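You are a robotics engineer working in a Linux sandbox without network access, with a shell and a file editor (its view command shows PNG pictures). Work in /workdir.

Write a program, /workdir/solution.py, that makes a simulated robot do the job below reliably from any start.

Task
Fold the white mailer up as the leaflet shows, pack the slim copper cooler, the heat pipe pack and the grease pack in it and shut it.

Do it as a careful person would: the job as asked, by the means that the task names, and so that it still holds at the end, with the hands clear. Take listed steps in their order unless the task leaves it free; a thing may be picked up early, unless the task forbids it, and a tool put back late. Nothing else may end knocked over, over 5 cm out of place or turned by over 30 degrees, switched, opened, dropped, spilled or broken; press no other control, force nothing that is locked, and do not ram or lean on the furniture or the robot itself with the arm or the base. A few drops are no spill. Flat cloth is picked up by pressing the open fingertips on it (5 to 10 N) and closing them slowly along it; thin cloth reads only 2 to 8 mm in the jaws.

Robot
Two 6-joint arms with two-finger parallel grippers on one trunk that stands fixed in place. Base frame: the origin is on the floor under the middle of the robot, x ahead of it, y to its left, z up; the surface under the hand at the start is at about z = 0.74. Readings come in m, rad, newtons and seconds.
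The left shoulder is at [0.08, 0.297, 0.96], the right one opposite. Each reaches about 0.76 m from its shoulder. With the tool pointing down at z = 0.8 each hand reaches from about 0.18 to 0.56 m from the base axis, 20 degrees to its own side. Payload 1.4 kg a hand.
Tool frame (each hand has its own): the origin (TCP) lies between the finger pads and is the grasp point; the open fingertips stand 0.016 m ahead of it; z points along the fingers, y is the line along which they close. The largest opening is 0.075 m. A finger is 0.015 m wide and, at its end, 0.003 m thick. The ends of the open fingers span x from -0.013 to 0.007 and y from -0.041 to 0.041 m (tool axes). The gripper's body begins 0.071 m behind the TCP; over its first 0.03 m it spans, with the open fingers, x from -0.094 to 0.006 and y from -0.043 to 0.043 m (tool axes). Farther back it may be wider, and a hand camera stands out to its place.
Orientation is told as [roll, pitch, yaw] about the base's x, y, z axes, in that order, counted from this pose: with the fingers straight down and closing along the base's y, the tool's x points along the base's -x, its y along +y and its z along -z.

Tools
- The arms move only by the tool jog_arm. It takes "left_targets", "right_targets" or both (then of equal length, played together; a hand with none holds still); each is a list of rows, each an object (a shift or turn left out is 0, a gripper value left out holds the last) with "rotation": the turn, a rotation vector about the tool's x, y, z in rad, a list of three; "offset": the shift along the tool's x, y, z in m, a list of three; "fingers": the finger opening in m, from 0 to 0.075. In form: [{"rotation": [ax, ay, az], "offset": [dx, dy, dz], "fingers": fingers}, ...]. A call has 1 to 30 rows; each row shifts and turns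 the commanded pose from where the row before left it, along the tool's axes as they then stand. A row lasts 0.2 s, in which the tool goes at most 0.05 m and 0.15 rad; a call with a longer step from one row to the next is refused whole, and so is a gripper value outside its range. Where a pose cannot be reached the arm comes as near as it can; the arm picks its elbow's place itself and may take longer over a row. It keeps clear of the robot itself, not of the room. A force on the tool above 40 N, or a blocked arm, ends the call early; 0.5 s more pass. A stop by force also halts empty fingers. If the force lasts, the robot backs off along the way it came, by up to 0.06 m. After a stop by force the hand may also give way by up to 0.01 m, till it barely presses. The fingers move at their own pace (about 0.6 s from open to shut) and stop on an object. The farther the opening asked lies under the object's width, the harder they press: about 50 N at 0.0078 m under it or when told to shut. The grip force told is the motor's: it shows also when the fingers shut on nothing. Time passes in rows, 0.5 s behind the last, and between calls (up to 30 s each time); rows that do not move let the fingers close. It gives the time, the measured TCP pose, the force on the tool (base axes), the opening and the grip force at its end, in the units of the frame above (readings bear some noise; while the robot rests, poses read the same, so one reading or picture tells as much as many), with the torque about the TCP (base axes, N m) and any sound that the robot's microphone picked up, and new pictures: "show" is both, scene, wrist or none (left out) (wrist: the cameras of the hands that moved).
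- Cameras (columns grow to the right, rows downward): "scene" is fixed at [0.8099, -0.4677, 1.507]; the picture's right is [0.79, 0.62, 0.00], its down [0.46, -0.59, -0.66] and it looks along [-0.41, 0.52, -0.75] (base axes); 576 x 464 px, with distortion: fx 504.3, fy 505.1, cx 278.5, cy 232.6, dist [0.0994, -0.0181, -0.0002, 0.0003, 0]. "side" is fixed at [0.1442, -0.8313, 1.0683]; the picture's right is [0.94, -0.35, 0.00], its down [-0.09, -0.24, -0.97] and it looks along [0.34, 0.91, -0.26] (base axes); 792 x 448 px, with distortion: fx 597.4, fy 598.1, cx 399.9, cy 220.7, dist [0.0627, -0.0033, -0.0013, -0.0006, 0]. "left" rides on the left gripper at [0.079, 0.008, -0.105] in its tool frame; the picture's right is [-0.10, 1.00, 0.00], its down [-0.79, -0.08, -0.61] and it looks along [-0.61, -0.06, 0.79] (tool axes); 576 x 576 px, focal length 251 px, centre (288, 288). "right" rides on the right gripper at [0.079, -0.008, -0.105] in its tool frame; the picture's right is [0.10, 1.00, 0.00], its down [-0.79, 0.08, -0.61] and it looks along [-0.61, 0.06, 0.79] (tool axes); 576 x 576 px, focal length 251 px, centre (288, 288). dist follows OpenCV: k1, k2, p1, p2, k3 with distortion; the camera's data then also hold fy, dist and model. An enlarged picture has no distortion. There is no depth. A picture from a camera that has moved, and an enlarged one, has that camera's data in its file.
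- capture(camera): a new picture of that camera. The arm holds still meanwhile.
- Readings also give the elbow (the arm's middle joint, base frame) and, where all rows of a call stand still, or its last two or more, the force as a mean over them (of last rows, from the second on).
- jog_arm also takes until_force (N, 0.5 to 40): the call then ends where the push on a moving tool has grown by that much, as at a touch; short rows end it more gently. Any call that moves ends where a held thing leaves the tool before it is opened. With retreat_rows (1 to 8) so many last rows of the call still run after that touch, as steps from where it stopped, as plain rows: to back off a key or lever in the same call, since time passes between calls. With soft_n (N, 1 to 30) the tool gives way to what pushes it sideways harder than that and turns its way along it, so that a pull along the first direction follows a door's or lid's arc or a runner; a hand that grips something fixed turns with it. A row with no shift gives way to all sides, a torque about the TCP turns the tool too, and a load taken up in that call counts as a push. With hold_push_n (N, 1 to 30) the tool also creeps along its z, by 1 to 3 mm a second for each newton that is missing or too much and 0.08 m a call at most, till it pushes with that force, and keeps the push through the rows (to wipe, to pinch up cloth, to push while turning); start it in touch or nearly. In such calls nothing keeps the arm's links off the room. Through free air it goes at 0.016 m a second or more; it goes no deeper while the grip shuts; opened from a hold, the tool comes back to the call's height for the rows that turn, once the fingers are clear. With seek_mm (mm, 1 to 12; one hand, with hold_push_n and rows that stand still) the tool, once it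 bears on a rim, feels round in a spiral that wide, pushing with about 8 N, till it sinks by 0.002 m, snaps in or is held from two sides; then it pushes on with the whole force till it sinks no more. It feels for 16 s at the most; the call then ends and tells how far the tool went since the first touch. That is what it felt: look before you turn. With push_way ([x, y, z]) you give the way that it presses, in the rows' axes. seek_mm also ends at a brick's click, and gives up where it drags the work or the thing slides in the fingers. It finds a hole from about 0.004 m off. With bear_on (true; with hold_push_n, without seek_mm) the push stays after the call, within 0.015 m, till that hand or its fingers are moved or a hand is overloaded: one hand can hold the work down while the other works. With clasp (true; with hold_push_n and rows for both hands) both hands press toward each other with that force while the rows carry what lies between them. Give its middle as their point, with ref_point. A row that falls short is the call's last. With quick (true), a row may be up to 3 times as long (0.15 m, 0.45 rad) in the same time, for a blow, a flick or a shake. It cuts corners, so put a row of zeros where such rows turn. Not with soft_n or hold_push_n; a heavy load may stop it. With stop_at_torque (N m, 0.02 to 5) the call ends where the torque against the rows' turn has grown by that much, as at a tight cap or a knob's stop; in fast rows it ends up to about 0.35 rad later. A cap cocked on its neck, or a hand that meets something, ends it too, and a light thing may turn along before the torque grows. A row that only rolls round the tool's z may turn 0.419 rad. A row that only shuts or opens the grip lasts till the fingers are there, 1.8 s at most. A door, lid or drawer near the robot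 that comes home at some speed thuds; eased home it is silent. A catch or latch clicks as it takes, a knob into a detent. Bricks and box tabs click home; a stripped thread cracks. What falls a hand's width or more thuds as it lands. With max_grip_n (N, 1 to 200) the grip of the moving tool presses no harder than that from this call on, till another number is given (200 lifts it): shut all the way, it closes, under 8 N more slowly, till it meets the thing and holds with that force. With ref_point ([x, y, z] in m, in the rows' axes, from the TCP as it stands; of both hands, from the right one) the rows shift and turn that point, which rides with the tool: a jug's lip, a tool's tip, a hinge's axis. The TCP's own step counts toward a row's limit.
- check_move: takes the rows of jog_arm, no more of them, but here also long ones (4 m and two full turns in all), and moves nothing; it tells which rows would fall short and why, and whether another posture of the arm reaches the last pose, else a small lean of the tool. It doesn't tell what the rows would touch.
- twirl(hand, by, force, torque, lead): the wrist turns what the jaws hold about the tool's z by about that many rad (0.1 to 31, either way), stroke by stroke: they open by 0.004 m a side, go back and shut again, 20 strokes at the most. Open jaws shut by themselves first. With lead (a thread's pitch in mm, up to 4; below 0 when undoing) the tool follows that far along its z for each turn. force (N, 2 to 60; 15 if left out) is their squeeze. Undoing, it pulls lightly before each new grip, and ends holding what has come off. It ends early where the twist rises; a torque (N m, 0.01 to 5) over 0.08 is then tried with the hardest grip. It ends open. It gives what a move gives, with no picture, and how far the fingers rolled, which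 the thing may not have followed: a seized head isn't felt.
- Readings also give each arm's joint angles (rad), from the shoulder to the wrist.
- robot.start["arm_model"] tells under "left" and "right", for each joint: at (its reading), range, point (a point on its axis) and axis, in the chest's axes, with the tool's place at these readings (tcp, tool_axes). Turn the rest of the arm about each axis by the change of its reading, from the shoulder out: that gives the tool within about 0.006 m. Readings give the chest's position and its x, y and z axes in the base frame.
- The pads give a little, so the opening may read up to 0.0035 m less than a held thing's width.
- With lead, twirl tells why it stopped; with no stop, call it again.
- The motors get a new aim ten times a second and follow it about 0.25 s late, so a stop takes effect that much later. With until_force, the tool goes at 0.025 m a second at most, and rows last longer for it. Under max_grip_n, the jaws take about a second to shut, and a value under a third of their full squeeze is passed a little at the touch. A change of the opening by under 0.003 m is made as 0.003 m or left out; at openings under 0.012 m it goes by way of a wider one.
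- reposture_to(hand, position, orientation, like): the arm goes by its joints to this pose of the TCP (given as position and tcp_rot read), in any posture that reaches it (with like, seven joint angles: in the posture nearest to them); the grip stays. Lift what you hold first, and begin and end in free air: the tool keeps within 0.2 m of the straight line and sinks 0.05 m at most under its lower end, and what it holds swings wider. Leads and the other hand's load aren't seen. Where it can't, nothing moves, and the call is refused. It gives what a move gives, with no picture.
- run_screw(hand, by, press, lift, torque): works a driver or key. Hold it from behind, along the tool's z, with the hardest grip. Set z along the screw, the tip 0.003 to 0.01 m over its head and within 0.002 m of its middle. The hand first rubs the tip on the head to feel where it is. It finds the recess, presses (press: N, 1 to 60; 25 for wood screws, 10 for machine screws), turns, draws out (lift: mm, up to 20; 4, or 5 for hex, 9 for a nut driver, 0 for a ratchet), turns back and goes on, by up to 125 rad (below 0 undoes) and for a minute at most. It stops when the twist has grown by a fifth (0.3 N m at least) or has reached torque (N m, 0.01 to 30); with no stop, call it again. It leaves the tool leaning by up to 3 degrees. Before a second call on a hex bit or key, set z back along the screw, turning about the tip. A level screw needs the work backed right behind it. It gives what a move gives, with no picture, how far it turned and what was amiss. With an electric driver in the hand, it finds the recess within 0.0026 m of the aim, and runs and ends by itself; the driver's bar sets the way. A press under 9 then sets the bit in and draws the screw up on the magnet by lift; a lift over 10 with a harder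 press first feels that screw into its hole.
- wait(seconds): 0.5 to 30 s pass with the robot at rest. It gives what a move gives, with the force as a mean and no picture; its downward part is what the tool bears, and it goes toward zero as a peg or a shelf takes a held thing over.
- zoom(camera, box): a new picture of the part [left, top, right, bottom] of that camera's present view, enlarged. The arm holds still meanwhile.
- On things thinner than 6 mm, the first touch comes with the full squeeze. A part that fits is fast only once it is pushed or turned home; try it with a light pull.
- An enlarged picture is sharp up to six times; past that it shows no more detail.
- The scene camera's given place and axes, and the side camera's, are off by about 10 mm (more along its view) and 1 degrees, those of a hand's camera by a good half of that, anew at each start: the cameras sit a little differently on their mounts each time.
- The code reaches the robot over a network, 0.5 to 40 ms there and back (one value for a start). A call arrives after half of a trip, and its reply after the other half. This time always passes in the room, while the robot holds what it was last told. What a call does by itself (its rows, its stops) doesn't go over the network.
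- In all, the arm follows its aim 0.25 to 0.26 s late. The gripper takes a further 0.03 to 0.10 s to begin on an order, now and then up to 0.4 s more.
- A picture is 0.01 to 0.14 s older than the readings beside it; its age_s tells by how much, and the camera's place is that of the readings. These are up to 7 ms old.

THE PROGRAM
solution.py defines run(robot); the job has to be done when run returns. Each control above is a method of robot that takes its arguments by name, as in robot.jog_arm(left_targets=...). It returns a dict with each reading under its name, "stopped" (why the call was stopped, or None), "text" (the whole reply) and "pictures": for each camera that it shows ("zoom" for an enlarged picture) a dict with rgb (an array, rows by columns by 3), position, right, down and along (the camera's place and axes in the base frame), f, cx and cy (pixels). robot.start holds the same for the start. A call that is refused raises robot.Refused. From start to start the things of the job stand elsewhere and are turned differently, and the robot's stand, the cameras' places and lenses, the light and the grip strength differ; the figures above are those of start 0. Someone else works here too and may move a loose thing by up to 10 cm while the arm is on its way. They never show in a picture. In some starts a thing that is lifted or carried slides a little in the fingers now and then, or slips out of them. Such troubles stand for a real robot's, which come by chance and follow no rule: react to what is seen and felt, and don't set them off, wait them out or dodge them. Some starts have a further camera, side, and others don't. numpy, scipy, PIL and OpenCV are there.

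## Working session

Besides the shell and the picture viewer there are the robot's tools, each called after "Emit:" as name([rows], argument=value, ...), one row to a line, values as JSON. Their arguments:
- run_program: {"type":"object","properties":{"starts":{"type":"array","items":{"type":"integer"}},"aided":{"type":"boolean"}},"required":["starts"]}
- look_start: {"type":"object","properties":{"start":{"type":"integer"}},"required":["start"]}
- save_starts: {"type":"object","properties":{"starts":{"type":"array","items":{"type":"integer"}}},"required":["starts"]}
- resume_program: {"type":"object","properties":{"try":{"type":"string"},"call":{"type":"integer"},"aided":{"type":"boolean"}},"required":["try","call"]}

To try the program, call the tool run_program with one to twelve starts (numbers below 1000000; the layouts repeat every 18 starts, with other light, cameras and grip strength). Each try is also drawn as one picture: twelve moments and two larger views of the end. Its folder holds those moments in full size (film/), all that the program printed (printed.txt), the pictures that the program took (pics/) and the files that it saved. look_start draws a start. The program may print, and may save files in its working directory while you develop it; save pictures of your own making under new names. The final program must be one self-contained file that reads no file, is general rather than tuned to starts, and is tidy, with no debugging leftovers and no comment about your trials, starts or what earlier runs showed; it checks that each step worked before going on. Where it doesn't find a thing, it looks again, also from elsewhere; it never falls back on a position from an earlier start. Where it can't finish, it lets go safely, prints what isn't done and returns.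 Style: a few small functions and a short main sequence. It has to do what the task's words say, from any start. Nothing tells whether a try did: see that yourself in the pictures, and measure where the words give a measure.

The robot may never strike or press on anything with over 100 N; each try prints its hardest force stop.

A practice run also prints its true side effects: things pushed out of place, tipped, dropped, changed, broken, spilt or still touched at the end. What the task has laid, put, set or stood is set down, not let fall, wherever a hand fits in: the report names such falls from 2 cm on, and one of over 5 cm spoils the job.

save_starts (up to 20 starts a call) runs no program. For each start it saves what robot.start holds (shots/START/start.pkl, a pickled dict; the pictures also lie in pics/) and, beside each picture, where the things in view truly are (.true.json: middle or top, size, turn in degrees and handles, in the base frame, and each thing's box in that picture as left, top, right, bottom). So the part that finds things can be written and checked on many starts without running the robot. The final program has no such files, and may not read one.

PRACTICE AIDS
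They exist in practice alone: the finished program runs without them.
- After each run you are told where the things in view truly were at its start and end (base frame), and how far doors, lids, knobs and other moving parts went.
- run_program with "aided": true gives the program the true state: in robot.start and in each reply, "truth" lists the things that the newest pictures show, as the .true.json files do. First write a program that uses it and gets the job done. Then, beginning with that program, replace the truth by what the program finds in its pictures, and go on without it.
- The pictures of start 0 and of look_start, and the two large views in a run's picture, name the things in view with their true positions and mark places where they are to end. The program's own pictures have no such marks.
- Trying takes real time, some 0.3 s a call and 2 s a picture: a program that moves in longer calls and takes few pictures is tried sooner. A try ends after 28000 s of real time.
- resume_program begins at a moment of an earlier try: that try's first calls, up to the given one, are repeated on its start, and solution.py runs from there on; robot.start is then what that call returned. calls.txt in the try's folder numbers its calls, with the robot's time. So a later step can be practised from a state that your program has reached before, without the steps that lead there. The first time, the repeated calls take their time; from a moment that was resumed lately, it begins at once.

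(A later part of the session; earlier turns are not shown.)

```bash
cd /workdir; sed -n 560,1080p dev/final.py
```

```text
        if not len(points):
            return lambda: np.zeros(0)
        steps, each = np.arange(-reach - 3, reach + 3.1, .5), np.arange(len(points))
        lines = pixels[:, None] + steps[:, None] * normals[:, None]
        pale, card = sample(self.pale, lines), sample(self.card, lines)
        drop = pale[:, 4:-8] - pale[:, 8:-4]
        score = drop * (card[:, :-12] > 0) * (card[:, 12:] < 0)
        best = np.clip(score.argmax(1), 1, drop.shape[1] - 2)
        before, peak, after = [drop[each, best + i] for i in (-1, 0, 1)]
        fine = np.clip(.5 * (before - after) / np.minimum(before - 2 * peak + after, -1e-6), -1, 1)
        seen = pixels + (steps[best + 6] + fine / 2)[:, None] * normals
        points, panels, seen, normals = [part[score[each, best] > 12] for part in (points, panels, seen, normals)]
        return lambda: ((self.pixels(mailer.folded(points, panels)) - seen) * normals).sum(1)


def fingertip_misses(views):
    """Finds the open fingertips, which stay put from picture to picture; gives the function for their misses."""
    view, found = views[0], []
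    still = np.percentile([each.rgb.mean(2) for each in views], 90, axis=0).astype('f4')
    for left, top in view.pixels(OPEN_TIPS, view.arm.mount).astype(int) - 40:
        patch = cv2.resize(still[top:top + 90, left:left + 80], None, fx=8, fy=8, interpolation=cv2.INTER_CUBIC)
        dark = patch < (np.median(patch[:320]) + np.percentile(patch, 2)) / 2
        _, blobs, stats, _ = cv2.connectedComponentsWithStats(dark.astype('u1'))
        rows, columns = np.nonzero(blobs == 1 + stats[1:, cv2.CC_STAT_AREA].argmax())
        found.append([left - .5 + (columns[rows < rows.min() + 12].mean() + .5) / 8, top - .5 + rows.min() / 8])
    return lambda: (view.pixels(OPEN_TIPS, view.arm.camera()) - found).ravel()


def descend(terms, unknowns):
    """One robust Gauss-Newton step, changing the unknown arrays in place.

    terms: (function for the misses, their scale, their outlier limit, arrays they depend on);
    unknowns: (array, its expected values, their spread).
    """
    knobs = [(array, i, mean[i], spread[i]) for array, mean, spread in unknowns for i in np.flatnonzero(spread)]
    curvature = np.eye(len(knobs))
    gradient = np.array([(array[i] - mean) / spread for array, i, mean, spread in knobs])
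    for misses, scale, limit, arrays in terms:
        now = misses()
        slopes = np.zeros((len(now), len(knobs)))
        for column, (array, i, _, spread) in enumerate(knobs):
            if any(array is other for other in arrays):
                array[i] += spread * 1e-4
                slopes[:, column] = (misses() - now) * 1e4
                array[i] -= spread * 1e-4
        weighted = slopes.T / (scale * (1 + (now / limit) ** 2)) ** 2
        curvature += weighted @ slopes
        gradient += weighted @ now
    for (array, i, _, spread), step in zip(knobs, np.linalg.solve(curvature, gradient)):
        array[i] -= step * spread


def fit(mailer, views, reaches, folds=False, tips=()):
    """Fits the mailer's place to the views, if asked its folds too, and the errors of the arms in (arm, tip misses).

    Gives, for each view, the number of outline points that were found right where the model has them.
    """
    unknowns = [(mailer.place, mailer.place.copy(), [30, 30, .2]),
                (mailer.folds, mailer.folds.copy(), mailer.doubts * folds)]
    unknowns += [(arm.error, 0 * ERROR_SPREAD, ERROR_SPREAD) for arm, _ in tips]
    unknowns += [(view.slip, 0 * SLIP_SPREAD, SLIP_SPREAD) for view in views]
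    for reach in reaches:
        terms = [(view.outline(mailer, reach), max(1, reach / 3), max(1.5, reach / 2),
                  [mailer.place, mailer.folds, view.arm.error, view.slip]) for view in views]
        for _ in range(2):
            descend(terms + [(misses, .2, 30, [arm.error]) for arm, misses in tips], unknowns)
    return np.array([(abs(term[0]()) < 1.5).sum() for term in terms])


def evidence(view, table, pixels, floor):
    """How card-like the pixels are; off the bare mat, where other pale things stand, only green counts."""
    card = sample(view.card * view.clear, pixels)
    return np.where(table.is_bare(floor), card, np.minimum(card, 0)) if table else card


def search(mailer, views, table, turns):
    """The place on the whole table where the mailer's present shape, turned by one of the angles, fits best."""
    around, pairs, results = grid(mailer.place[:2], (312, 312), CELL), [], []
    for view in views:
        eye = view.pose()[0]
        inside = mailer.hit(eye, around - eye).astype('f4')
        ring = cv2.dilate(inside, np.ones((15, 15))) - inside
        pairs.append((evidence(view, table, view.pixels(GRID), GRID), inside / inside.sum() - ring / ring.sum()))
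    for angle in turns:
        spin = cv2.getRotationMatrix2D((len(around) // 2,) * 2, angle, 1)
        score = sum(cv2.filter2D(seen, -1, cv2.warpAffine(shape, spin, shape.shape), borderType=cv2.BORDER_CONSTANT)
                    for seen, shape in pairs)
        x, y, _ = GRID[np.unravel_index(score.argmax(), score.shape)]
        results.append((score.max(), x, y, wrapped(mailer.place[2] + np.radians(angle))))
    return max(results)[1:]


def locate(mailer, views, table, turns):
    """Fits the mailer's place from several guesses and keeps the one that the views bear out best."""
    guesses = [mailer.place + [x, y, 0] for x, y in ((0, 0), (0, -14), (0, 14))]
    results = []
    for guess in guesses + [search(mailer, views, table, turns)]:
        mailer.place[:] = guess
        results.append((fit(mailer, views, (20, 10, 5)).sum(), *mailer.place))
    mailer.place[:] = max(results)[1:]


def scan(mailer, views, table, ranges):
    """Changes the named folds to those in their ranges whose silhouette fits clearly better; tells whether it did."""
    pixels, rays = grid((287, 200), (285, 198), 5)[..., :2], []
    for view in views:
        eye, ways = view.rays(pixels)
        floor = eye + ways * eye[2] / np.maximum(-ways[..., 2:], 1e-3)
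        rays.append((eye, ways, evidence(view, table, pixels, floor)))

    def score(folds):
        for name, fold in zip(ranges, folds):
            mailer[name] = fold
        return sum(card[mailer.hit(eye, ways)].sum() for eye, ways, card in rays)

    expected = tuple(mailer[name] for name in ranges)
    best = max([expected, *product(*ranges.values())], key=lambda folds: score(folds) + 25 * (folds is expected))
    score(best)
    return best is not expected


def from_above(views, feature, points, depth=0):
    """A feature of the pictures, laid on level points and averaged over the views; near and steep ones count most."""
    total = weights = 0
    for view in views:
        image, pixels, way = feature(view), view.pixels(points), view.pose()[0] - points
        weight = sample(view.clear, pixels) * (300 * way[..., 2] / length(way) ** 2) ** 3
        total += weight * np.minimum(sample(image, pixels), sample(image, view.pixels(points - depth * UP)))
        weights += weight
    return (total / (weights + 1e-7)).astype('f4')


# An item's tint rises from 0 to 1 with its red and blue, as reckoned against those of the mat.
Item = namedtuple('Item', 'name size label tint')
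ITEMS = [Item('slim copper cooler', (80, 50), None, lambda red, blue: (red - blue - .35) / .35),
         Item('heat pipe pack', (120, 36), (96, 29), lambda red, blue: (blue - .22) / .2),
         Item('grease pack', (100, 28), (76, 22), lambda red, blue: (-red - blue - .15) / .2)]
ITEM_HEIGHT = 16


def oblong(size, angle, cell):
    points = abs(grid((0, 0), (70, 70), cell) @ turn(np.radians(angle) * UP))[..., :2]
    return np.clip((np.divide(size, 2) - points) / cell + .5, 0, 1).prod(2).astype('f4')


def tinted(item, view):
    return np.clip(item.tint(view.hue[..., 0], view.hue[..., 1]), 0, 1)


def item_maps(item, views, points):
    """How much each point looks like the item's inside and like its border, and the sizes that these two end at."""
    tint = partial(tinted, item)
    if item.label:
        label = from_above(views, lambda view: np.maximum(view.card, 0) * (1 - tint(view)), points)
        return label, from_above(views, tint, points), (item.label, item.size)
    fins = from_above(views, lambda view: np.maximum(tint(view), view.card / 2), points - 2 * UP, ITEM_HEIGHT - 3)
    return fins, 1 - fins, (item.size, np.add(item.size, 16))


def find_item(item, views, centre=(0, 470), half=(600, 250), top=ITEM_HEIGHT):
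    """The score and the place of the oblong whose inside and border best have the item's colours."""
    angles = np.arange(0, 180, 10)
    for cell in (3.5, 1):
        points, results = grid(centre, np.add(half, 70), cell, top), []
        inside, border, sizes = item_maps(item, views, points)
        for angle in angles:
            core, whole = [oblong(size, angle, cell) for size in sizes]
            score = (cv2.matchTemplate(inside, core / core.sum(), cv2.TM_CCORR)
                     * cv2.matchTemplate(border, (whole - core) / (whole - core).sum(), cv2.TM_CCORR))
            row, column = np.add(np.unravel_index(score.argmax(), score.shape), len(core) // 2)
            results.append((score.max(), angle, *points[row, column, :2]))
        score, angle, *centre = max(results)
        half, angles = (7, 7), angle + np.arange(-9, 10, 1.5)
    return score, np.array([*centre, np.radians(angle)])


def item_outline(item, place):
    return posed(np.array(list(product(np.linspace(-.5, .5, 13), (-.5, 0, .5), [0]))) * [*item.size, 0], place)


class Table:
    """The table's near edge, and the room between its other edges and the things that stand on it."""

    def __init__(self, views, mailer, items):
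        card, eye = from_above(views, lambda view: view.card, GRID), 1e5 * UP
        loose = cv2.dilate(mailer.hit(eye, GRID - eye).astype('u1'), np.ones((5, 5)))
        for item, place in items.items():
            cv2.polylines(loose, [cells(item_outline(item, place))[:, ::-1].astype(np.int32)], True, 1, 16)
        strip = (loose == 0) & (abs(GRID[..., 0]) < 330)
        self.edge = GRID[0, np.argmax(((card < -.6) & strip).sum(0) > .65 * strip.sum(0)), 1] - CELL
        blocked = ((card > 0) & (loose == 0) & (GRID[..., 1] > self.edge + 70)).astype('u1')
        blocked = cv2.morphologyEx(blocked, cv2.MORPH_OPEN, np.ones((9, 9)))
        self.free = cv2.distanceTransform(1 - blocked, cv2.DIST_L2, 5) * CELL

    def room(self, points):
        return self.free[tuple(np.moveaxis(cells(points), -1, 0))]

    def is_bare(self, points):
        near = (abs(points[..., :2] - [0, 400]) < [520, 400]).all(-1)
        return near & (self.room(points) > 8) & (points[..., 1] > self.edge + 8)

    def working_place(self):
        """A place within easy reach: the base on the table, the flap off the leaflet, no edge on the table's edge."""
        def cost(y):
            room = self.room(EDGE_POINT + y * Y).min()
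            return abs(y - 364) + 9 * np.maximum([self.edge + 76 - y, 8 - room, 14 - abs(y - 126 - self.edge)], 0).sum()

        return np.array([0., min(range(342, 402, 2), key=cost), 0])


# ----------------------------------------------------------------------------------------------------- looking about

# Looks of the right hand, mirrored for the left: the fingertip's x, y and z, then lean, tilt and roll.
WIDE_LOOKS = [(130, 290, 240, 0, 2, 0), (150, 400, 245, 0, 25, 0), (380, 420, 230, 10, 25, 0),
              (380, 290, 240, 10, 5, 0)]
NEAR_LOOKS = [(240, 350, 100, 0, 0, 0), (220, 400, 130, -15, 15, 0), (100, 450, 110, 5, 40, 0),
              (150, 400, 90, 40, 10, 0), (120, 300, 100, 50, -10, 0), (150, 290, 110, 15, 12, 80),
              (130, 390, 150, 25, 25, 90), (120, 400, 180, 25, 10, -40)]
BLANK_LOOKS = [(125, 320, 200, 0, 5, 0), (200, 350, 150, 25, 10, 85)]
BOX_LOOKS = [(110, 420, 275, 18, 15, 85), (230, 350, 170, 30, 10, 85), (135, 320, 230, 0, 15, 0)]
ALL_ROUND = range(0, 360, 6)
# Balls that enclose the gripper and its camera (tool axes), and the near top corner of the robot's cross beam (y, z).
HULL = np.array([[85, 0, -108], [-75, 35, -80], [-75, -35, -80], [-44, 0, -150], [-44, 0, -220], [-15, 30, -30],
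                 [-15, -30, -30]])
HULL_RADII = np.array([30, 25, 25, 35, 45, 22, 22])
BEAM = np.array([172, 110])


def look_pose(hand, x, y, z, lean, tilt, roll):
    return Pose(np.array([hand * x, y, z]), astride(hand * X, -Y, lean, tilt) @ turn(-hand * np.radians(roll) * UP), 75)


class Job(Hands):
    """The hands, with what is known of the table, the mailer and the items."""

    def __init__(self, robot):
        super().__init__(robot)
        self.mailer, self.items = Mailer(), {}
        self.table = self.work_place = self.load = None

    def in_table_frame(self):
        self.frame = np.zeros(3)

    def in_mailer_frame(self):
        self.frame = self.mailer.place

    def look(self, hands):
        self.wait(.5)
        arms = [self.arms[hand] for hand in hands]
        return [View(arm, self.robot.capture(camera=arm.name)['pictures'][arm.name]) for arm in arms]

    def rise(self, hands=HANDS):
        low = {hand: [raised(self.here(hand), 105)] for hand in hands if self.here(hand).point[2] < 90}
        if low:
            self.move(low, 30)

    def tour(self, looks, hands=HANDS):
        frame, views = self.frame, []
        self.in_table_frame()
        self.rise(hands)
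        for look in looks:
            self.swing({hand: [look_pose(hand, *look)] for hand in hands})
            views += self.look(hands)
        self.frame = frame
        return views

    def withdraw(self):
        """Lets go of the mailer and takes both hands out of it, up and to the sides."""
        self.in_table_frame()
        poses = {hand: gripping(self.here(hand), min(75, arm.width + 20) * (arm.width > 1))
                 for hand, arm in self.arms.items()}
        self.move({hand: [pose] * 3 for hand, pose in poses.items()}, max_grip_n=200)
        for hand, pose in poses.items():
            if pose.point[2] < 200:
                self.move({hand: [drawn_back(shifted(pose, 8 * UP), 70)]}, 15)
            self.swing({hand: [look_pose(hand, *WIDE_LOOKS[3])]})
        self.in_mailer_frame()

    def can_take(self, hand, *poses):
        """Whether the arm reaches the poses, clear of the beam, the mailer and what else stands on the table."""
        card = self.mailer.folded(EDGE_POINT, EDGE_PANEL)
        for tcp, axes in map(self.target, poses):
            hull = HULL @ axes.T + tcp
            room = np.min([length(np.maximum(hull[:, 1:] - BEAM, 0)), self.table.room(hull) + hull[:, 2] / 3,
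                           length(hull[:, None] - card).min(1)], 0)
            if (room <= HULL_RADII).any() or self.arms[hand].posture(tcp, axes)[1] >= .5:
                return False
        return True


def survey(job):
    """Finds the flat blank, the items and the table, and from the blank's outline how the arms truly stand."""
    for _ in range(3):
        views = job.tour(WIDE_LOOKS + NEAR_LOOKS)
        wide = views[:2 * len(WIDE_LOOKS)]
        tips = [(arm, fingertip_misses([view for view in views if view.arm is arm])) for arm in job.arms.values()]
        job.mailer.place[:] = search(job.mailer, wide, None, ALL_ROUND)
        fit(job.mailer, wide, (40, 30, 20, 10), tips=tips)
        if np.median(fit(job.mailer, views, (30, 20, 12, 7, 4, 3), tips=tips)) > 70:
            job.items = {item: find_item(item, wide)[1] for item in ITEMS}
            job.table = Table(wide, job.mailer, job.items)
            return
    raise Trouble('the mailer was not found')


def inspect(job, *doubtful, hands=HANDS):
    """Looks where the mailer is and how it is folded; folds that may be far from the expected come with a range."""
    mailer = job.mailer
    for looks in (BOX_LOOKS if mailer['outer', -1] > 60 else BLANK_LOOKS, WIDE_LOOKS):
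        views = job.tour(looks, hands)
        turns = range(-48, 49, 6) if mailer['back'] > 30 else ALL_ROUND
        locate(mailer, views, job.table, turns)
        if sum(scan(mailer, views, job.table, ranges) for ranges in doubtful):
            locate(mailer, views, job.table, turns)
        if fit(mailer, views, (14, 9, 6, 4, 3), folds=True).mean() > 50 and job.table.is_bare(mailer.place):
            return views
    raise Trouble('the mailer was lost from sight')


# ------------------------------------------------------------------------------------------------- sliding the blank

BLANK_MIDDLE = 45 * Y
PRESS_POINTS = np.array([[side * x, y, 2.] for side in HANDS for x, y in (
    (205, 0), (130, 0), (115, -88), (115, 88), (50, -92), (50, 0), (55, 130), (105, 182), (50, 200), (35, 265))])


def about(middle, angle):
    """The blank's place when its middle is at this point."""
    return np.r_[(middle - posed(BLANK_MIDDLE, [0, 0, angle]))[:2], angle]


def between(start, end, share):
    middle = posed(BLANK_MIDDLE, start) * (1 - share) + posed(BLANK_MIDDLE, end) * share
    return about(middle, start[2] + share * wrapped(end[2] - start[2]))


def travel(start, end):
    return length(posed(EDGE_POINT, start) - posed(EDGE_POINT, end)).max()


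def sweep(places):
    return np.vstack([posed(EDGE_POINT, between(start, end, share)) for start, end in pairwise(places)
                      for share in np.linspace(0, 1, 2 + int(travel(start, end) / 12))[1:]])


def route(table, start, goal):
    """The places that the blank passes: it is turned at a spot where that keeps it off the leaflet."""
    if abs(wrapped(start[2])) < .15:
        return [start, goal]
    for back in range(0, 70, 5):
        spot = posed(BLANK_MIDDLE, goal) - back * Y
        turning = [about(spot, start[2]), about(spot, 0)]
        if table.room(sweep(turning)).min() > 30 or spot[1] < table.edge + 90:
            break
    direct = [start, turning[1]]
    return (direct if table.room(sweep(direct)).min() > 30 else [start] + turning) + [goal]


def pressing(job, hand, point):
    """Shut fingertips on the point, leaning the more the farther it is from the shoulder."""
    inward = (job.arms[hand].pivots[0] - point) * [1, 1, 0]
    lean, inward = np.interp(length(inward), [380, 580], [5, 38]), unit(inward)
    return Pose(point, tool_axes(UP * cos(lean) + inward * sin(lean), turn(hand * 1.05 * UP) @ inward))


def stroke(job, tracks, press):
    """Presses each hand on the first point of its track and draws what lies under it along the track."""
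    paths = {hand: [pressing(job, hand, point) for point in track] for hand, track in tracks.items()}
    job.swing({hand: [raised(path[0], 70)] for hand, path in paths.items()})
    job.move({hand: [shifted(path[0], 7 * UP)] for hand, path in paths.items()}, settle=1)
    with suppress(Trouble):
        job.move({hand: [path[0], pushing(path[0], -press * UP)] for hand, path in paths.items()}, 8)
        job.move({hand: [pushing(b, press * (unit(b.point - a.point + 1e-6) / 2 - UP)) for a, b in pairwise(path)]
                  for hand, path in paths.items()}, 8)
    ends = {hand: raised(job.here(hand), path[-1].point[2]) for hand, path in paths.items()}
    job.move({hand: [pushing(end, -press * UP), end, raised(end, 60)] for hand, end in ends.items()}, 15)


def press_tracks(job, places):
    """The tracks of the widest pair of flat points on the blank that the hands can follow through these places."""
    def suits(hand, track):
        points = track[0], track[-1], track[0] + 70 * UP, track[-1] + 60 * UP
        return (track[:, 1].min() > max(job.table.edge + 20, 250) and (hand * track[:, 0]).min() > -70
                and job.can_take(hand, *[pressing(job, hand, point) for point in points]))

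    def merit(pair):
        return length(pair[0][0] - pair[1][0]) - .3 * sum(abs(track[:, 1].mean() - 380) for track in pair)

    flat = PRESS_POINTS[job.mailer.folded(PRESS_POINTS, panel_at(PRESS_POINTS))[:, 2] < 6]
    tracks = np.stack([posed(flat, place) for place in places], 1)
    pairs = [(right, left) for right, left in product(*[[t for t in tracks if suits(hand, t)] for hand in HANDS])
             if (right - left)[:, 0].min() > 120 and length(right[0] - left[0]) > 225]
    return dict(zip(HANDS, max(pairs, key=merit))) if pairs else None


def stroke_toward(job, aim, lost):
    """Draws the blank toward the aim, allowing for so much lost motion; returns the motion that was lost this time."""
    start = job.mailer.place.copy()
    for reach in (150, 90, 50):
        share = min(reach, travel(start, aim) + lost) / travel(start, aim)
        tracks = press_tracks(job, [between(start, aim, part) for part in np.linspace(0, share, 6)])
        if tracks:
            stroke(job, tracks, 8)
            job.mailer.place[:] = between(start, aim, min(share, 1))
            locate(job.mailer, job.tour(WIDE_LOOKS[:1]), job.table, ALL_ROUND)
            return np.clip(share * travel(start, aim) - travel(start, job.mailer.place), 3, 18)
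    raise Trouble('the mailer is out of reach')


def is_in_place(job, slack):
    off = job.mailer.place - job.work_place
    return (abs(np.r_[off[:2], np.degrees(wrapped(off[2]))]) < slack).all()


def slide_into_place(job):
    """Slides the blank, stroke by stroke, to the working place."""
    job.in_table_frame()
    slack, lost = np.array([12, 4, 2.]), 6
    for _ in range(24):
        if is_in_place(job, slack):
            return
        slack += np.array([2, 1, .5]) * (travel(job.mailer.place, job.work_place) < 25)
        clear_way(job)
        *by_way_of, goal = route(job.table, job.mailer.place, job.work_place)[1:]
        aim = next((place for place in by_way_of if travel(job.mailer.place, place) > 25), goal)
        lost = stroke_toward(job, aim, lost)
    raise Trouble('the mailer would not slide into place')


def arrange(job):
    survey(job)
    job.work_place = job.table.working_place()
    slide_into_place(job)
    survey(job)
    job.in_mailer_frame()


# --------------------------------------------------------------------------------------------------------- the items

def holding(place, lean, grip=0, floor=0):
    """The jaws across an item that lies at the place, with the wrist leaning along it."""
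    way = turn(place[2] * UP) @ X
    return Pose(np.r_[place[:2], floor + 3 + lean / 12], tool_axes(UP * cos(lean) + way * sin(lean), way), grip)


def resting(hand):
    return Pose(np.array([hand * 270, 340, 150.]), astride(hand * X, -Y, 10))


def holds(job, hand, item):
    return abs(job.arms[hand].width - item.size[1] + 1) < 4


def seek(job, item):
    job.items[item] = find_item(item, job.tour(WIDE_LOOKS))[1]


def choose_grasp(job, item):
    """The hand, its lean and its pose for taking the item, if there are any."""
    place = job.items[item]
    for lean, hand, flip in product((20, 12, 27), sorted(HANDS, key=lambda hand: -hand * place[0]), (0, np.pi)):
        pose = holding(place + flip * UP, lean, min(75, item.size[1] + 24))
        if hand * place[0] > -60 and job.can_take(hand, pose, shifted(pose, 8 * Y), raised(pose, 110)):
            return hand, lean, pose


def draw_nearer(job, item):
    """Slides an item that no hand can take toward a spot where one can."""
    top = np.r_[job.items[item][:2], ITEM_HEIGHT - 1]
    hand = 1 if top[0] > 0 else -1
    way = np.array([hand * 340, 430, top[2]]) - top
    job.swing({-hand: [resting(-hand)]})
    stroke(job, {hand: [top + unit(way) * min(90, length(way)) * share for share in (0, .1, .5, 1)]}, 5)


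def lies_still(job, hand, item, pose):
    """Brings the hand right over the item and tells whether that is still there."""
    expected, at = job.items[item], job.here(hand).point
    if length((at - pose.point)[:2]) > 25 or at[2] > 60:
        job.rise()
        job.swing({hand: [raised(pose, 110)], -hand: [resting(-hand)]})
    job.move({hand: [raised(pose, 30)]}, settle=1)
    score, job.items[item] = find_item(item, job.look([hand]), expected[:2], (110, 110))
    if score < .25:
        seek(job, item)
    along, across, twist = (job.items[item] - expected) @ turn(expected[2] * UP)
    return score >= .25 and abs(along) < 15 and abs(across) < 5 and abs(wrapped(2 * twist)) < .2


def lift(job, hand, item, pose):
    """Grips the item and lifts it; tells whether it came along."""
    pose = pose._replace(point=np.r_[job.items[item][:2], pose.point[2]])
    job.move({hand: [pose]}, 10, settle=1)
    job.move({hand: [gripping(pose, 0)] * 6}, max_grip_n=12)
    if holds(job, hand, item):
        job.move({hand: [gripping(raised(pose, 80), 0)]})
    if holds(job, hand, item):
        return True
    job.move({hand: [gripping(job.here(hand), 75)] * 3 + [gripping(raised(pose, 80), 75)]}, max_grip_n=200)
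    seek(job, item)
    return False


def pick(job, item):
    """Takes the item up from the table; gives the hand and its lean."""
    job.in_table_frame()
    for _ in range(10):
        grasp = choose_grasp(job, item)
        if not grasp:
            draw_nearer(job, item)
            seek(job, item)
            continue
        hand, lean, pose = grasp
        if lies_still(job, hand, item, pose) and lift(job, hand, item, pose):
            job.load = hand, item, gripping(pose, 0)
            return hand, lean
    raise Trouble(f'the {item.name} could not be picked up')


def set_down(job, hand, item, pose, height):
    """Lowers the item from the height onto the pose and lets go; tells whether it was still held."""
```

```bash
cd /workdir; sed -n 1080,1610p dev/final.py
```

```text
    """Lowers the item from the height onto the pose and lets go; tells whether it was still held."""
    job.track([{hand: [raised(pose, z)]} for z in (height - 10, pose.point[2] + 25, pose.point[2] + 8)], 12)
    held, free, job.load = holds(job, hand, item), gripping(pose, item.size[1] + 10), None
    if held:
        job.move({hand: [shifted(pose, -4 * UP)]}, 12)
    job.move({hand: [free] * 3 * held + [raised(free, height)]}, 25, max_grip_n=200)
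    return held


def spare_place(job, item, hand, lean, swept):
    """A place for the item that the hand reaches, away from the swept points and from everything else."""
    def cost(place):
        outline = item_outline(item, place)
        room = min(gap(outline, taken), job.table.room(outline).min() + 15, outline[:, 1].min() - job.table.edge + 25)
        return length((place - [hand * 400, 430, -np.pi / 2]) * [1, 1, 100]) - 20 * min(room, 55)

    taken = np.vstack([swept] + [item_outline(other, place) for other, place in job.items.items() if other != item])
    places = product(hand * np.arange(360, 530, 40), range(280, 590, 50), np.radians([-120, -90, -60]))
    for place in sorted(map(np.array, places), key=cost):
        if job.can_take(hand, holding(place, lean), raised(holding(place, lean), 110)):
            return place
    raise Trouble(f'there is no room to set the {item.name} aside')


def clear_way(job):
    """Sets aside the items that the blank would run into, or that lie where the hands will work."""
    swept = sweep(route(job.table, job.mailer.place, job.work_place))[::3]
    start, end = posed(EDGE_POINT, job.mailer.place), posed(EDGE_POINT, job.work_place)
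    for item, _ in product(ITEMS, range(3)):
        outline = item_outline(item, job.items[item])
        if gap(outline, swept) < min(25, gap(outline, start) - 3) or gap(outline, end) < 40:
            hand, lean = pick(job, item)
            job.items[item] = spare_place(job, item, hand, lean, swept)
            pose = holding(job.items[item], lean)
            job.swing({hand: [raised(pose, 70)]})
            if not set_down(job, hand, item, pose, 70):
                seek(job, item)


def is_packed(job, item, floor):
    """Whether enough of the item's colour is seen in the box."""
    inside = posed(grid((0, 0), (76, 46), 2, floor + ITEM_HEIGHT), job.mailer.place)
    return 4 * from_above(inspect(job)[:2], lambda view: tinted(item, view), inside).sum() > 400


def pack(job, item):
    """Lays the item in the box, on those that came before it."""
    floor = CARD + ITEM_HEIGHT * ITEMS.index(item)
    for _ in range(4):
        hand, lean = pick(job, item)
        job.in_mailer_frame()
        inside = holding(np.array([0, item.size[1] / 3 - 20, np.pi * (hand < 0)]), lean, floor=floor)
        beside = inside._replace(point=np.array([hand * 220, -22, 125]))
        over = beside._replace(point=np.array([0, -18, 110]))
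        job.swing({hand: [beside]})
        job.move({hand: [over]}, 30)
        set_down(job, hand, item, inside, 110)
        job.move({hand: [over] * 2 + [beside]}, 30)
        if is_packed(job, item, floor):
            return
        seek(job, item)
    raise Trouble(f'the {item.name} did not get into the box')


# ----------------------------------------------------------------------------------------- the front wall and the ears

PRISED = 6
PRISE_PRESS = 18
PRISE_GRIP = 10
UPRIGHT = 75
ANY_FOLD = range(0, 111, 10)


def work_at(job, name, enough, action, *doubtful):
    """Repeats the action until the panel is seen to be folded far enough."""
    for _ in range(5):
        try:
            action()
        except Trouble:
            job.withdraw()
        inspect(job, *doubtful or [{name: ANY_FOLD}])
        if job.mailer['back'] < 10 and not is_in_place(job, [30, 14, 8]):
            slide_into_place(job)
            job.in_mailer_frame()
            inspect(job)
        if job.mailer[name] >= enough:
            return
    raise Trouble('the card would not stay folded')


def aside(hand):
    return Pose(np.array([hand * 270, -20, 130.]), astride(hand * X, -Y, 10))


def on_base(hand, x, y, lean, tilt, press=12):
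    return Pose(np.array([hand * x, y, 2.]), astride(hand * X, -Y, lean, tilt), force=-press * UP)


def prise(job, hand, name, hinge, out, camera, width, tilt=0, roll=28, dwell=.5):
    """Bends a flat panel up a little, so that a fingertip gets under it.

    One fingertip presses at the crease, the other catches the free edge, and the hand rolls over the first one.
    """
    def over(lean, grip=width + 7.5):
        return Pose(hinge + width / 2 * out + UP, astride(out, camera, lean, tilt), grip, force=-PRISE_PRESS * UP)

    arm, crease, lean = job.arms[hand], job.heading() @ np.cross(UP, out), 5
    job.swing({hand: [raised(over(8), 60)], -hand: [aside(-hand)]})
    job.move({hand: [raised(over(8), 13)]}, settle=2)
    job.move({hand: [raised(over(8), 4), over(8), over(6.5), over(lean)]}, 8)
    moment = arm.moment
    if posed(hinge + (width + 4) * out, job.mailer.place)[1] > job.table.edge:
        for lean in np.arange(3.2, -2.5, -.6):
            job.move({hand: [over(lean)]}, 6)
            if (arm.moment - moment) @ crease > 10 * width:
                break
    shut = over(lean - .5, width - 28)
    job.move({hand: [shut]}, max_grip_n=PRISE_GRIP)
    pin = pushing(job.here(hand, -outer_finger(shut.axes, out, arm.width)), shut.force)
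    rolled = [pin._replace(axes=astride(out, camera, -angle, tilt)) for angle in range(0, roll + 1, 2)]
    job.move({hand: rolled}, 6)
    job.wait(dwell)
    held, wide = arm.width > shut.grip + 3, over(0).grip
    loose = raised(rolled[-1], job.here(hand, pin.finger).point[2] + 1 if held else 7)
    job.move({hand: [loose, loose, gripping(loose, wide), gripping(shifted(loose, 3 * UP), wide)]}, 24)
    job.move({hand: [raised(loose, z)._replace(grip=wide, axes=astride(out, camera, lean, tilt))
                     for z, lean in ((40, -20), (105, 0))]}, 30, max_grip_n=200)
    job.mailer[name] = 12 * held


def overfold(job, hand, behind, stops, hold, away, height=60):
    """Pushes a panel so far past its right angle that it springs back to it, while the other hand holds the base.

    behind(angle) is the fingertip's pose behind the panel; from there it goes to the pose `away`, and up.
    """
    start = behind(stops[0])
    job.swing({hand: [raised(start, height)], -hand: [raised(hold, height)]})
    job.move({hand: [shifted(start, 8 * UP)], -hand: [raised(hold, 8)]}, settle=1)
    job.move({hand: [start], -hand: [raised(hold, 0), hold]}, 8)
    hold = hold._replace(point=job.here(-hand).point)
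    extra = job.track([{hand: [behind(angle) for angle in leg], -hand: [hold]} for leg in legs(stops, 12)])[hand]
    job.wait(4)
    back = [behind(angle) for angle in np.linspace(stops[-1] - 10, 95, 5)] + [away]
    job.move({hand: [pushing(pose, .7 * max(0, 1 - i / 4) * (pose.force + extra)) for i, pose in enumerate(back)]}, 14)
    job.move({hand: [raised(away, 110)], -hand: [raised(hold, 2), raised(hold, height)]})


def fold_back_ear(job, side):
    name, hinge, out = ('back ear', side), np.array([side * 90, 76, 0]), side * X

    def behind(angle):
        reach = 68.7 if angle < 5 else 45.7 if angle < 15 else 40.7 * cos(angle)
        point = hinge + reach * out + (3.5 if angle < 15 else 1.5 + 40.7 * sin(angle)) * UP
        force = (UP * cos(angle) - out * sin(angle)) * np.interp(angle, [10, 30], [0, 1.5])
        return Pose(point, astride(out, -Y, 40, 10), force=force)

    def action():
        if job.mailer[name] < PRISED:
            prise(job, side, name, hinge, out, -Y, 52.7, tilt=15)
        else:
            overfold(job, side, behind, [0, 10, 90, 152, 154], on_base(-side, 25, 35, 15, 15), behind(62))
            job.mailer[name] = 90

    work_at(job, name, UPRIGHT, action)


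def loosen_side(job, side):
    name = 'inner', side
    work_at(job, name, PRISED, lambda: prise(job, side, name, side * 168.2 * X, side * X, -Y, 66.3))


def fold_front_wall(job):
    def behind(angle):
        room = np.interp(job.mailer.place[1], [340, 360], [0, 1])
        lean = np.interp(angle, [13, 45], [4 + 11 * room, 22 + 6 * room])
        axes = astride(-Y, X, lean, np.interp(angle, [13, 100], [18, 28]))
        if angle < 5:
            reach, z = 69.5, 4.5
        elif angle < 66:
            reach = 67.5 * cos(angle) - 15 * sin(lean) - np.interp(angle, [13, 35], [4, 7])
            z = max(4.5, 1.5 + 67.5 * sin(angle) - 15 * cos(lean))
        else:
            reach, z = 52 * cos(angle + 3), 1.5 + 52 * sin(angle + 3)
        force = (Y * sin(angle) + UP * cos(angle)) * np.interp(angle, [15, 40], [0, 3.5])
        return Pose(np.array([55, -56.5 - reach, z]), axes, 75, outer_finger(axes, -Y, 75), force)

    def action():
        if job.mailer['front'] < PRISED:
            prise(job, 1, 'front', np.array([70, -56.5, 0]), -Y, X, 67.5, roll=30, dwell=4)
        else:
            stops = [0, 15, 24, 36, 50, 68, 90, 110, 128, 140, 150, 154]
            overfold(job, 1, behind, stops, on_base(-1, 22, 22, 22, 3, 16), behind(62))
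            job.mailer['front'], job.mailer['front ear', 1], job.mailer['front ear', -1] = 88, -35, -35

    work_at(job, 'front', UPRIGHT, action)


def fold_front_ear(job, side):
    def behind(angle):
        angles = [-60, -45, -10, 30, 60, 90, 120, 150]
        x = np.interp(angle, angles, [146, 122, 127, 125, 109, 90, 70, 52])
        y = np.interp(angle, angles, [-104, -101, -72, -44, -28, -22, -20, -28])
        lean, tilt = np.interp(angle, [-45, 30], [44, 52]), np.interp(angle, [-45, 0, 150], [-18, -8, 4])
        force = (Y * cos(angle) - side * X * sin(angle)) * np.interp(angle, [-30, 0], [0, 1.2])
        return Pose(np.array([side * x, y, 15]), astride(side * X, -Y, lean, tilt), force=force)

    def action():
        away = shifted(behind(90), side * 28 * X)
        overfold(job, side, behind, [-60, -45, 60, 120, 148, 150], on_base(-side, 35, 0, 12, 3), away, 110)
        job.mailer[name] = 88

    name = 'front ear', side
    work_at(job, name, 60, action, {name: range(-40, 41, 20)})


# ----------------------------------------------------------------------------------------- the back wall and the sides

def pinch(job, hand, pose):
    """Shuts the jaws on card."""
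    job.move({hand: [gripping(pose, 0)] * 3})
    if not 1 < job.arms[hand].width < 5:
        raise Trouble('the jaws missed the card')


def on_back_ear(side, angle, slant, grip=0, press=0):
    """The jaws on a back ear, with the back wall at the angle; slant is the tool's angle to the wall's normal."""
    along, off = np.interp(slant, [-20, 50], [36, 32]), np.interp(slant, [-20, 50], [30, 28])
    y, z = along * cos(angle) - off * sin(angle), along * sin(angle) + off * cos(angle)
    return Pose(np.array([side * 90, 56.5 + y, 1.5 + z]), astride(side * X, -Y, 0, angle - slant), grip, 0, -press * UP)


def let_go(job, hand):
    """Opens the jaws where they are and draws them back."""
    pose = gripping(job.here(hand), 26)
    job.move({hand: [gripping(pose, 0), pose, pose, pose, drawn_back(pose, 85)]}, max_grip_n=200)


def raise_back_wall(job):
    """Lifts the back wall by its ears, hand over hand, and draws the box to a handy place; the left hand holds on."""
    holder, angle = None, max(0, job.mailer['back'])
    job.swing({hand: [raised(drawn_back(on_back_ear(hand, *stand, 26), 45), 130)]
               for hand, stand in ((-1, (0, -9)), (1, (28, 20)))})
    for hand, end, slant in ((-1, 28, -9), (1, 60, 20), (-1, 90, 48)):
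        if angle > end - 5 and end < 90:
            continue
        start = on_back_ear(hand, angle, slant, 26)
        job.move({hand: [drawn_back(start, 45)]}, settle=1)
        job.move({hand: [start]}, 12, settle=1)
        pinch(job, hand, start)
        if holder and end == 90:
            job.mailer.place[:] = 0, max(job.table.edge + 66, 372), 0
            job.track([{1: [on_back_ear(1, angle, 20, 0, 2)], -1: [on_back_ear(-1, angle, 48, 0, 2)]}] * 2, 6, loose=UP)
            holder = on_back_ear(1, angle, 20, 26)
        if holder:
            job.move({-hand: [holder] * 3 + [drawn_back(holder, 50)], hand: [on_back_ear(hand, angle, slant, 0, 4)]})
        job.move({hand: [on_back_ear(hand, now, slant, 0, 4) for now in np.linspace(angle, end, 5)]}, 10)
        holder = on_back_ear(hand, end, slant, 26)
        angle = job.mailer['back'] = end
    job.move({-1: [on_back_ear(-1, 90, 48, 0, 8)]})


def rolling(side, x, z, lean, grip, push_out=0, push_up=0):
    """The inner fingertip's pose while a side wall is rolled over the ears."""
    axes = astride(side * X, -Y, lean, np.interp(z, [5, 60], [12, 24]) if x > 150 else 24)
    force = np.array([side * push_out, 0, push_up])
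    return Pose(np.array([side * x, -8, z]), axes, grip, -outer_finger(axes, side * X, grip), force)


def swinging_up(side, angle):
    """The fingertip under the inner wall, with the outer wall at the angle."""
    reach = np.interp(angle, [0, 20, 60, 100], [135, 131, 126, 121])
    lean, grip = np.interp(angle, [0, 40], [50, 44]), round(np.interp(angle, [55, 95], [0, 70]))
    return rolling(side, 93.3 + reach * cos(angle), 3.5 + reach * sin(angle), lean, grip,
                   -.9 * sin(angle), .9 * cos(angle))


def bending_over(side, angle):
    """The fingertip behind the inner wall, which is bent by the angle over the top of the ears."""
    reach, lean = np.interp(angle, [40, 90], [52, 29]), np.interp(angle, [20, 90, 130], [44, 40, 28])
    x, z = 93.3 - reach * sin(angle) - 1.5 * cos(angle), 69.5 + reach * cos(angle) + 1.5 * sin(angle)
    grip = round(np.interp(angle, [40, 80], [70, 35]) if angle < 80 else max(28, (94.8 - x) / cos(lean)))
    return rolling(side, x, z, lean, grip, -115 / reach * cos(min(angle, 90)), -115 / reach * sin(angle))


def bending_down(side, angle):
    """The fingertip on the inner wall, which hangs by the angle into the box; the other finger is behind the outer."""
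    reach, lean = np.interp(angle, [48, 66], [23, 62]), np.interp(angle, [48, 60, 70], [28, 14, 2])
    x, z = 86.4 - reach * cos(angle) - 1.5 * sin(angle), 68.7 - reach * sin(angle) + 1.5 * cos(angle)
    return rolling(side, x, z, lean, round((94.8 - x) / cos(lean)), 0, -110 / reach * cos(angle))


def on_side(side, z, grip=0, press=0):
    return rolling(side, 89.9, z, 0, grip, 0, -press)._replace(finger=0)


def seat(job, side):
    """Squeezes a rolled side wall together and presses it down, so that its tabs click into the base."""
    job.move({side: [on_side(side, 10)] * 3}, 6)
    job.move({side: [on_side(side, 10)] * 3}, 6, max_grip_n=6)
    with suppress(Trouble):
        job.move({side: [on_side(side, 6, 0, 12)] * 2}, 6)
    free = on_side(side, 10, 26)
    job.move({side: [on_side(side, 10), free, free, drawn_back(free, 85)]}, max_grip_n=200)
    top = Pose(np.array([side * 87, -20, 72]), astride(side * X, -Y, 0, 20))
    job.move({side: [raised(top, 85)] * 3}, settle=1)
    with suppress(Trouble):
        job.move({side: [top, pushing(top, -17 * UP)]}, 6)
    job.move({side: [top, raised(top, 90)]})


def roll(job, side):
    """Swings a side wall up and rolls it over the two ears."""
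    start = rolling(side, 250, 3.5, 50, 0)
    job.swing({side: [raised(start, 70)]})
    job.move({side: [raised(start, 10)]}, settle=1)
    job.move({side: [start, swinging_up(side, 0)]}, 8)
    job.move({side: [swinging_up(side, angle) for angle in np.linspace(0, 98, 16)[1:]]}, 14)
    job.mailer['outer', side], job.mailer['top', side], job.mailer['inner', side] = 90, 90, 60
    job.move({side: [bending_over(side, angle) for angle in np.linspace(8, 130, 13)[1:]]}, 10)
    job.move({side: [bending_down(side, angle) for angle in np.linspace(48, 70, 9)[1:]]}, 10)


def straddle(job, side, z, grip):
    """Brings the open jaws down over a standing side wall."""
    pose = on_side(side, z, grip)
    job.swing({side: [drawn_back(pose, 95 - z)]}, settle=1)
    job.move({side: [pose]}, 12)


def steady_for(job, side):
    """Has the other hand hold the box, and its back wall up, while a side wall is rolled."""
    if side == 1:
        raise_back_wall(job)
    else:
        straddle(job, 1, 25, 28)
        job.move({1: [on_side(1, 25)] * 3 + [on_side(1, 25, 0, 7)]})
    inspect(job, hands=[side])


def fold_side(job, side):
    def action():
        steady_for(job, side)
        job.clicks = 0
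        for attempt in range(3):
            if job.mailer['outer', side] < 60:
                roll(job, side)
            else:
                straddle(job, side, 10, 40)
            seat(job, side)
            if job.clicks >= 2 - attempt // 2:
                job.mailer.lock(*[(name, side) for name in ('outer', 'top', 'inner', 'front ear', 'back ear')])
                break
        let_go(job, -side)

    work_at(job, ('inner', side), 85, action, {'back': range(0, 91, 10)}, {('outer', side): range(0, 91, 15)})


# ----------------------------------------------------------------------------------------------------------- the lid

LID_HINGE = np.array([0, 59, 69.5])
LID_LENGTH = 109.5
LID_AND_FLAP = {'lid': range(-60, 93, 8), 'flap': range(0, 111, 12)}
# The way in which the lid comes down: its fold, the flap's fold, the finger's gap from the flap and its push.
TUCK = [(-20, 72, 3, 1), (5, 88, 0, 2), (24, 100, 0, 2.5), (36, 108, 0, 3.5), (46, 112, 0, 3.5), (58, 112, 0, 3),
        (70, 108, 0, 2)]


def along(fold):
    """The direction of a panel that is folded so far forward from the upright."""
    return UP * cos(fold) - Y * sin(fold)


def on_rim(side, x=80, lean=55, tilt=15):
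    return Pose(np.array([side * x, -12, 72.]), astride(side * X, -Y, lean, tilt), force=-16 * UP)


def hold_rim(job, hand, rim, others=()):
    """Presses the box down by a side wall, while the other hand goes through its poses."""
    over = raised(rim, 90)
    job.swing({hand: [drawn_back(over, 70), over], **({-hand: others} if others else {})}, settle=1)
    job.move({hand: [raised(rim, 72), rim]}, 8)


def leave_rim(job, hand, rim):
    job.move({hand: [raised(rim, 74), drawn_back(raised(rim, 84), 10), drawn_back(raised(rim, 90), 70)]}, 25)


def on_wing(side, fold, grip=0, lid=4):
    out = side * X * cos(fold) + along(lid + 90) * sin(fold)
    point = LID_HINGE + side * 82 * X + 68 * along(lid) + 43 * out
    return Pose(point, tool_axes(along(lid) * cos(29) + out * sin(29), out), grip)


def fold_wing(job, side):
    def action():
        fold, rim = max(0, job.mailer[name]), on_rim(-side)
        start, free = on_wing(side, fold, 36, job.mailer['lid']), on_wing(side, 92, 30)
        hold_rim(job, -side, rim, [drawn_back(start, 110), drawn_back(start, 45)])
        job.move({side: [drawn_back(start, 45)]}, settle=1)
        job.move({side: [start]}, 12)
        pinch(job, side, start)
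        job.move({side: [on_wing(side, now) for now in np.linspace(fold, 158, 16)]}, 14)
        job.wait(4)
        job.move({side: [on_wing(side, now) for now in np.linspace(158, 92, 7)]}, 20)
        job.move({side: [free, free, drawn_back(free, 50)]}, 25)
        job.mailer[name], job.mailer['lid'], job.mailer['flap'] = 90, 2, -6
        job.swing({side: [drawn_back(on_wing(side, 20, 30), 110)]})
        leave_rim(job, -side, rim)

    name = 'wing', side
    work_at(job, name, 70, action)


def on_flap(lid, flap, grip=0):
    """The left hand's jaws on the flap."""
    way = along(lid + flap)
    point = LID_HINGE - 45 * X + LID_LENGTH * along(lid) + 38 * way
    return Pose(point, tool_axes(way * cos(38) - X * sin(38), -X - way), grip)


def fold_flap(job):
    """Creases the flap, which leaves the lid leaning back, out of the way of the packing."""
    def bend(stops, step):
        job.move({-1: [on_flap(*folds) for leg in legs(stops, 12) for folds in leg]}, step)

    def action():
        lid, flap = job.mailer['lid'], job.mailer['flap']
        start, free = on_flap(lid, flap, 44), on_flap(-44, 59, 44)
        hold_rim(job, 1, on_rim(1))
        job.swing({-1: [shifted(start, [-110, -35, 25]), drawn_back(start, 45)]}, settle=1)
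        job.move({-1: [start]}, 12)
        pinch(job, -1, start)
        bend([(lid, flap), (lid, flap + 25), (-80, 105)], 14)
        job.wait(4)
        bend([(-80, 105), (-44, 59)], 20)
        job.move({-1: [free, free, drawn_back(free, 45), shifted(free, [-120, -60, 40])]}, 25)
        job.mailer['lid'], job.mailer['flap'] = -42, 58
        leave_rim(job, 1, on_rim(1))

    work_at(job, 'flap', 45, action, LID_AND_FLAP)


def hooking(lid, flap, gap=0, push=0, slack=0):
    """One fingertip of the right hand on the flap's outside; once the lid is on its way down, the other on the lid."""
    axes, edge = astride(-Y, X, 26, 25), LID_HINGE - 20 * X + LID_LENGTH * along(lid)
    point = edge + 35 * along(lid + flap) - (1.5 + gap) * along(lid + flap + 90)
    outside = along(max(lid, 26) - 90)
    span = (edge + 1.5 * outside - point) @ outside / (along(-64) @ outside)
    grip = min(75, round(np.interp(lid, [-42, 0, 26], [10, span + 12, span]) + slack))
    on_flap_force = push * along(lid + 180 + np.interp(flap, [58, 90], [-32, 0]))
    on_lid_force = (gap == 0) * np.interp(lid, [25, 38, 52], [0, 1.5, 3.5]) * along(lid + 90)
    return Pose(point, axes, grip, outer_finger(axes, -Y, grip), on_flap_force + on_lid_force)


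def on_lid(lid, grip=70, lean=8, press=0, gap=0):
    axes, point = astride(-Y, X, lean, 25), LID_HINGE - 20 * X + 80 * along(lid) - (3 + gap) * along(lid + 90)
    return Pose(point, axes, grip, -outer_finger(axes, -Y, grip), press * along(lid + 90))


def tuck_in(job):
    """Brings the lid down with the flap bent in behind the front wall."""
    lid, flap, rim = job.mailer['lid'], job.mailer['flap'], on_rim(-1, 88.5, 40, 8)
    start = hooking(lid, flap, 24, 0, 20 * (lid > 0))
    hold_rim(job, -1, rim, [shifted(drawn_back(start, 45), [120, -30, 20]), drawn_back(start, 45)])
    job.move({1: [start]}, 12, settle=1)
    stops = [(lid, flap, 10, 0)] + [stop for stop in TUCK if stop[0] > min(lid + 4, 40)]
    poses = [hooking(*stand) for a, b in pairwise(stops) for stand in np.linspace(a, b, 4)[1:]]
    job.track([{1: [pose]} for pose in poses], gain=.8, loose=X, most_lag=18)
    poses = on_lid(73, poses[-1].grip + 12, 22, 5), on_lid(76, 70, 14, 5), on_lid(82, press=4)
    job.track([{1: [pose]} for pose in poses], gain=.8, loose=X)
    leave_rim(job, -1, rim)


def shut(job):
    def action():
        if job.mailer['lid'] < 70:
            tuck_in(job)
        else:
            job.swing({1: [on_lid(90, gap=60)], -1: [aside(-1)]})
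        job.move({1: [on_lid(92, press=9)]}, 6)
        job.wait(8)
        job.move({1: [on_lid(90, gap=height) for height in (0, 30, 150)]}, 15)
        job.mailer['lid'], job.mailer['flap'] = 90, 90

    work_at(job, 'lid', 80, action, LID_AND_FLAP)


# ----------------------------------------------------------------------------------------------------------- the job

STEPS = [('bring the blank within reach', arrange),
         ('fold the right back ear', fold_back_ear, 1),
         ('fold the left back ear', fold_back_ear, -1),
         ('loosen the right side', loosen_side, 1),
         ('loosen the left side', loosen_side, -1),
         ('fold the front wall', fold_front_wall),
         ('fold the right front ear', fold_front_ear, 1),
         ('fold the left front ear', fold_front_ear, -1),
         ('fold the back wall and the right side', fold_side, 1),
         ('fold the left side', fold_side, -1),
         ('fold the right wing', fold_wing, 1),
         ('fold the left wing', fold_wing, -1),
         ('fold the flap', fold_flap),
         *[(f'pack the {item.name}', pack, item) for item in ITEMS],
         ('shut the lid', shut)]


def give_up(job):
    """Puts back an item that is still held, and takes the hands away."""
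    with suppress(Trouble, job.robot.Refused):
        if job.load:
            hand, item, pose = job.load
            job.in_table_frame()
            job.move({hand: [raised(job.here(hand), 125)]})
            job.swing({hand: [raised(pose, 110)]})
            set_down(job, hand, item, pose, 110)
    with suppress(Trouble, job.robot.Refused):
        job.withdraw()


def run(robot):
    job = Job(robot)
    for number, (_, step, *arguments) in enumerate(STEPS):
        try:
            step(job, *arguments)
        except (Trouble, robot.Refused) as trouble:
            print(f'Gave up: {trouble}. Not done: {", ".join(name for name, *_ in STEPS[number:])}.')
            give_up(job)
            return
```

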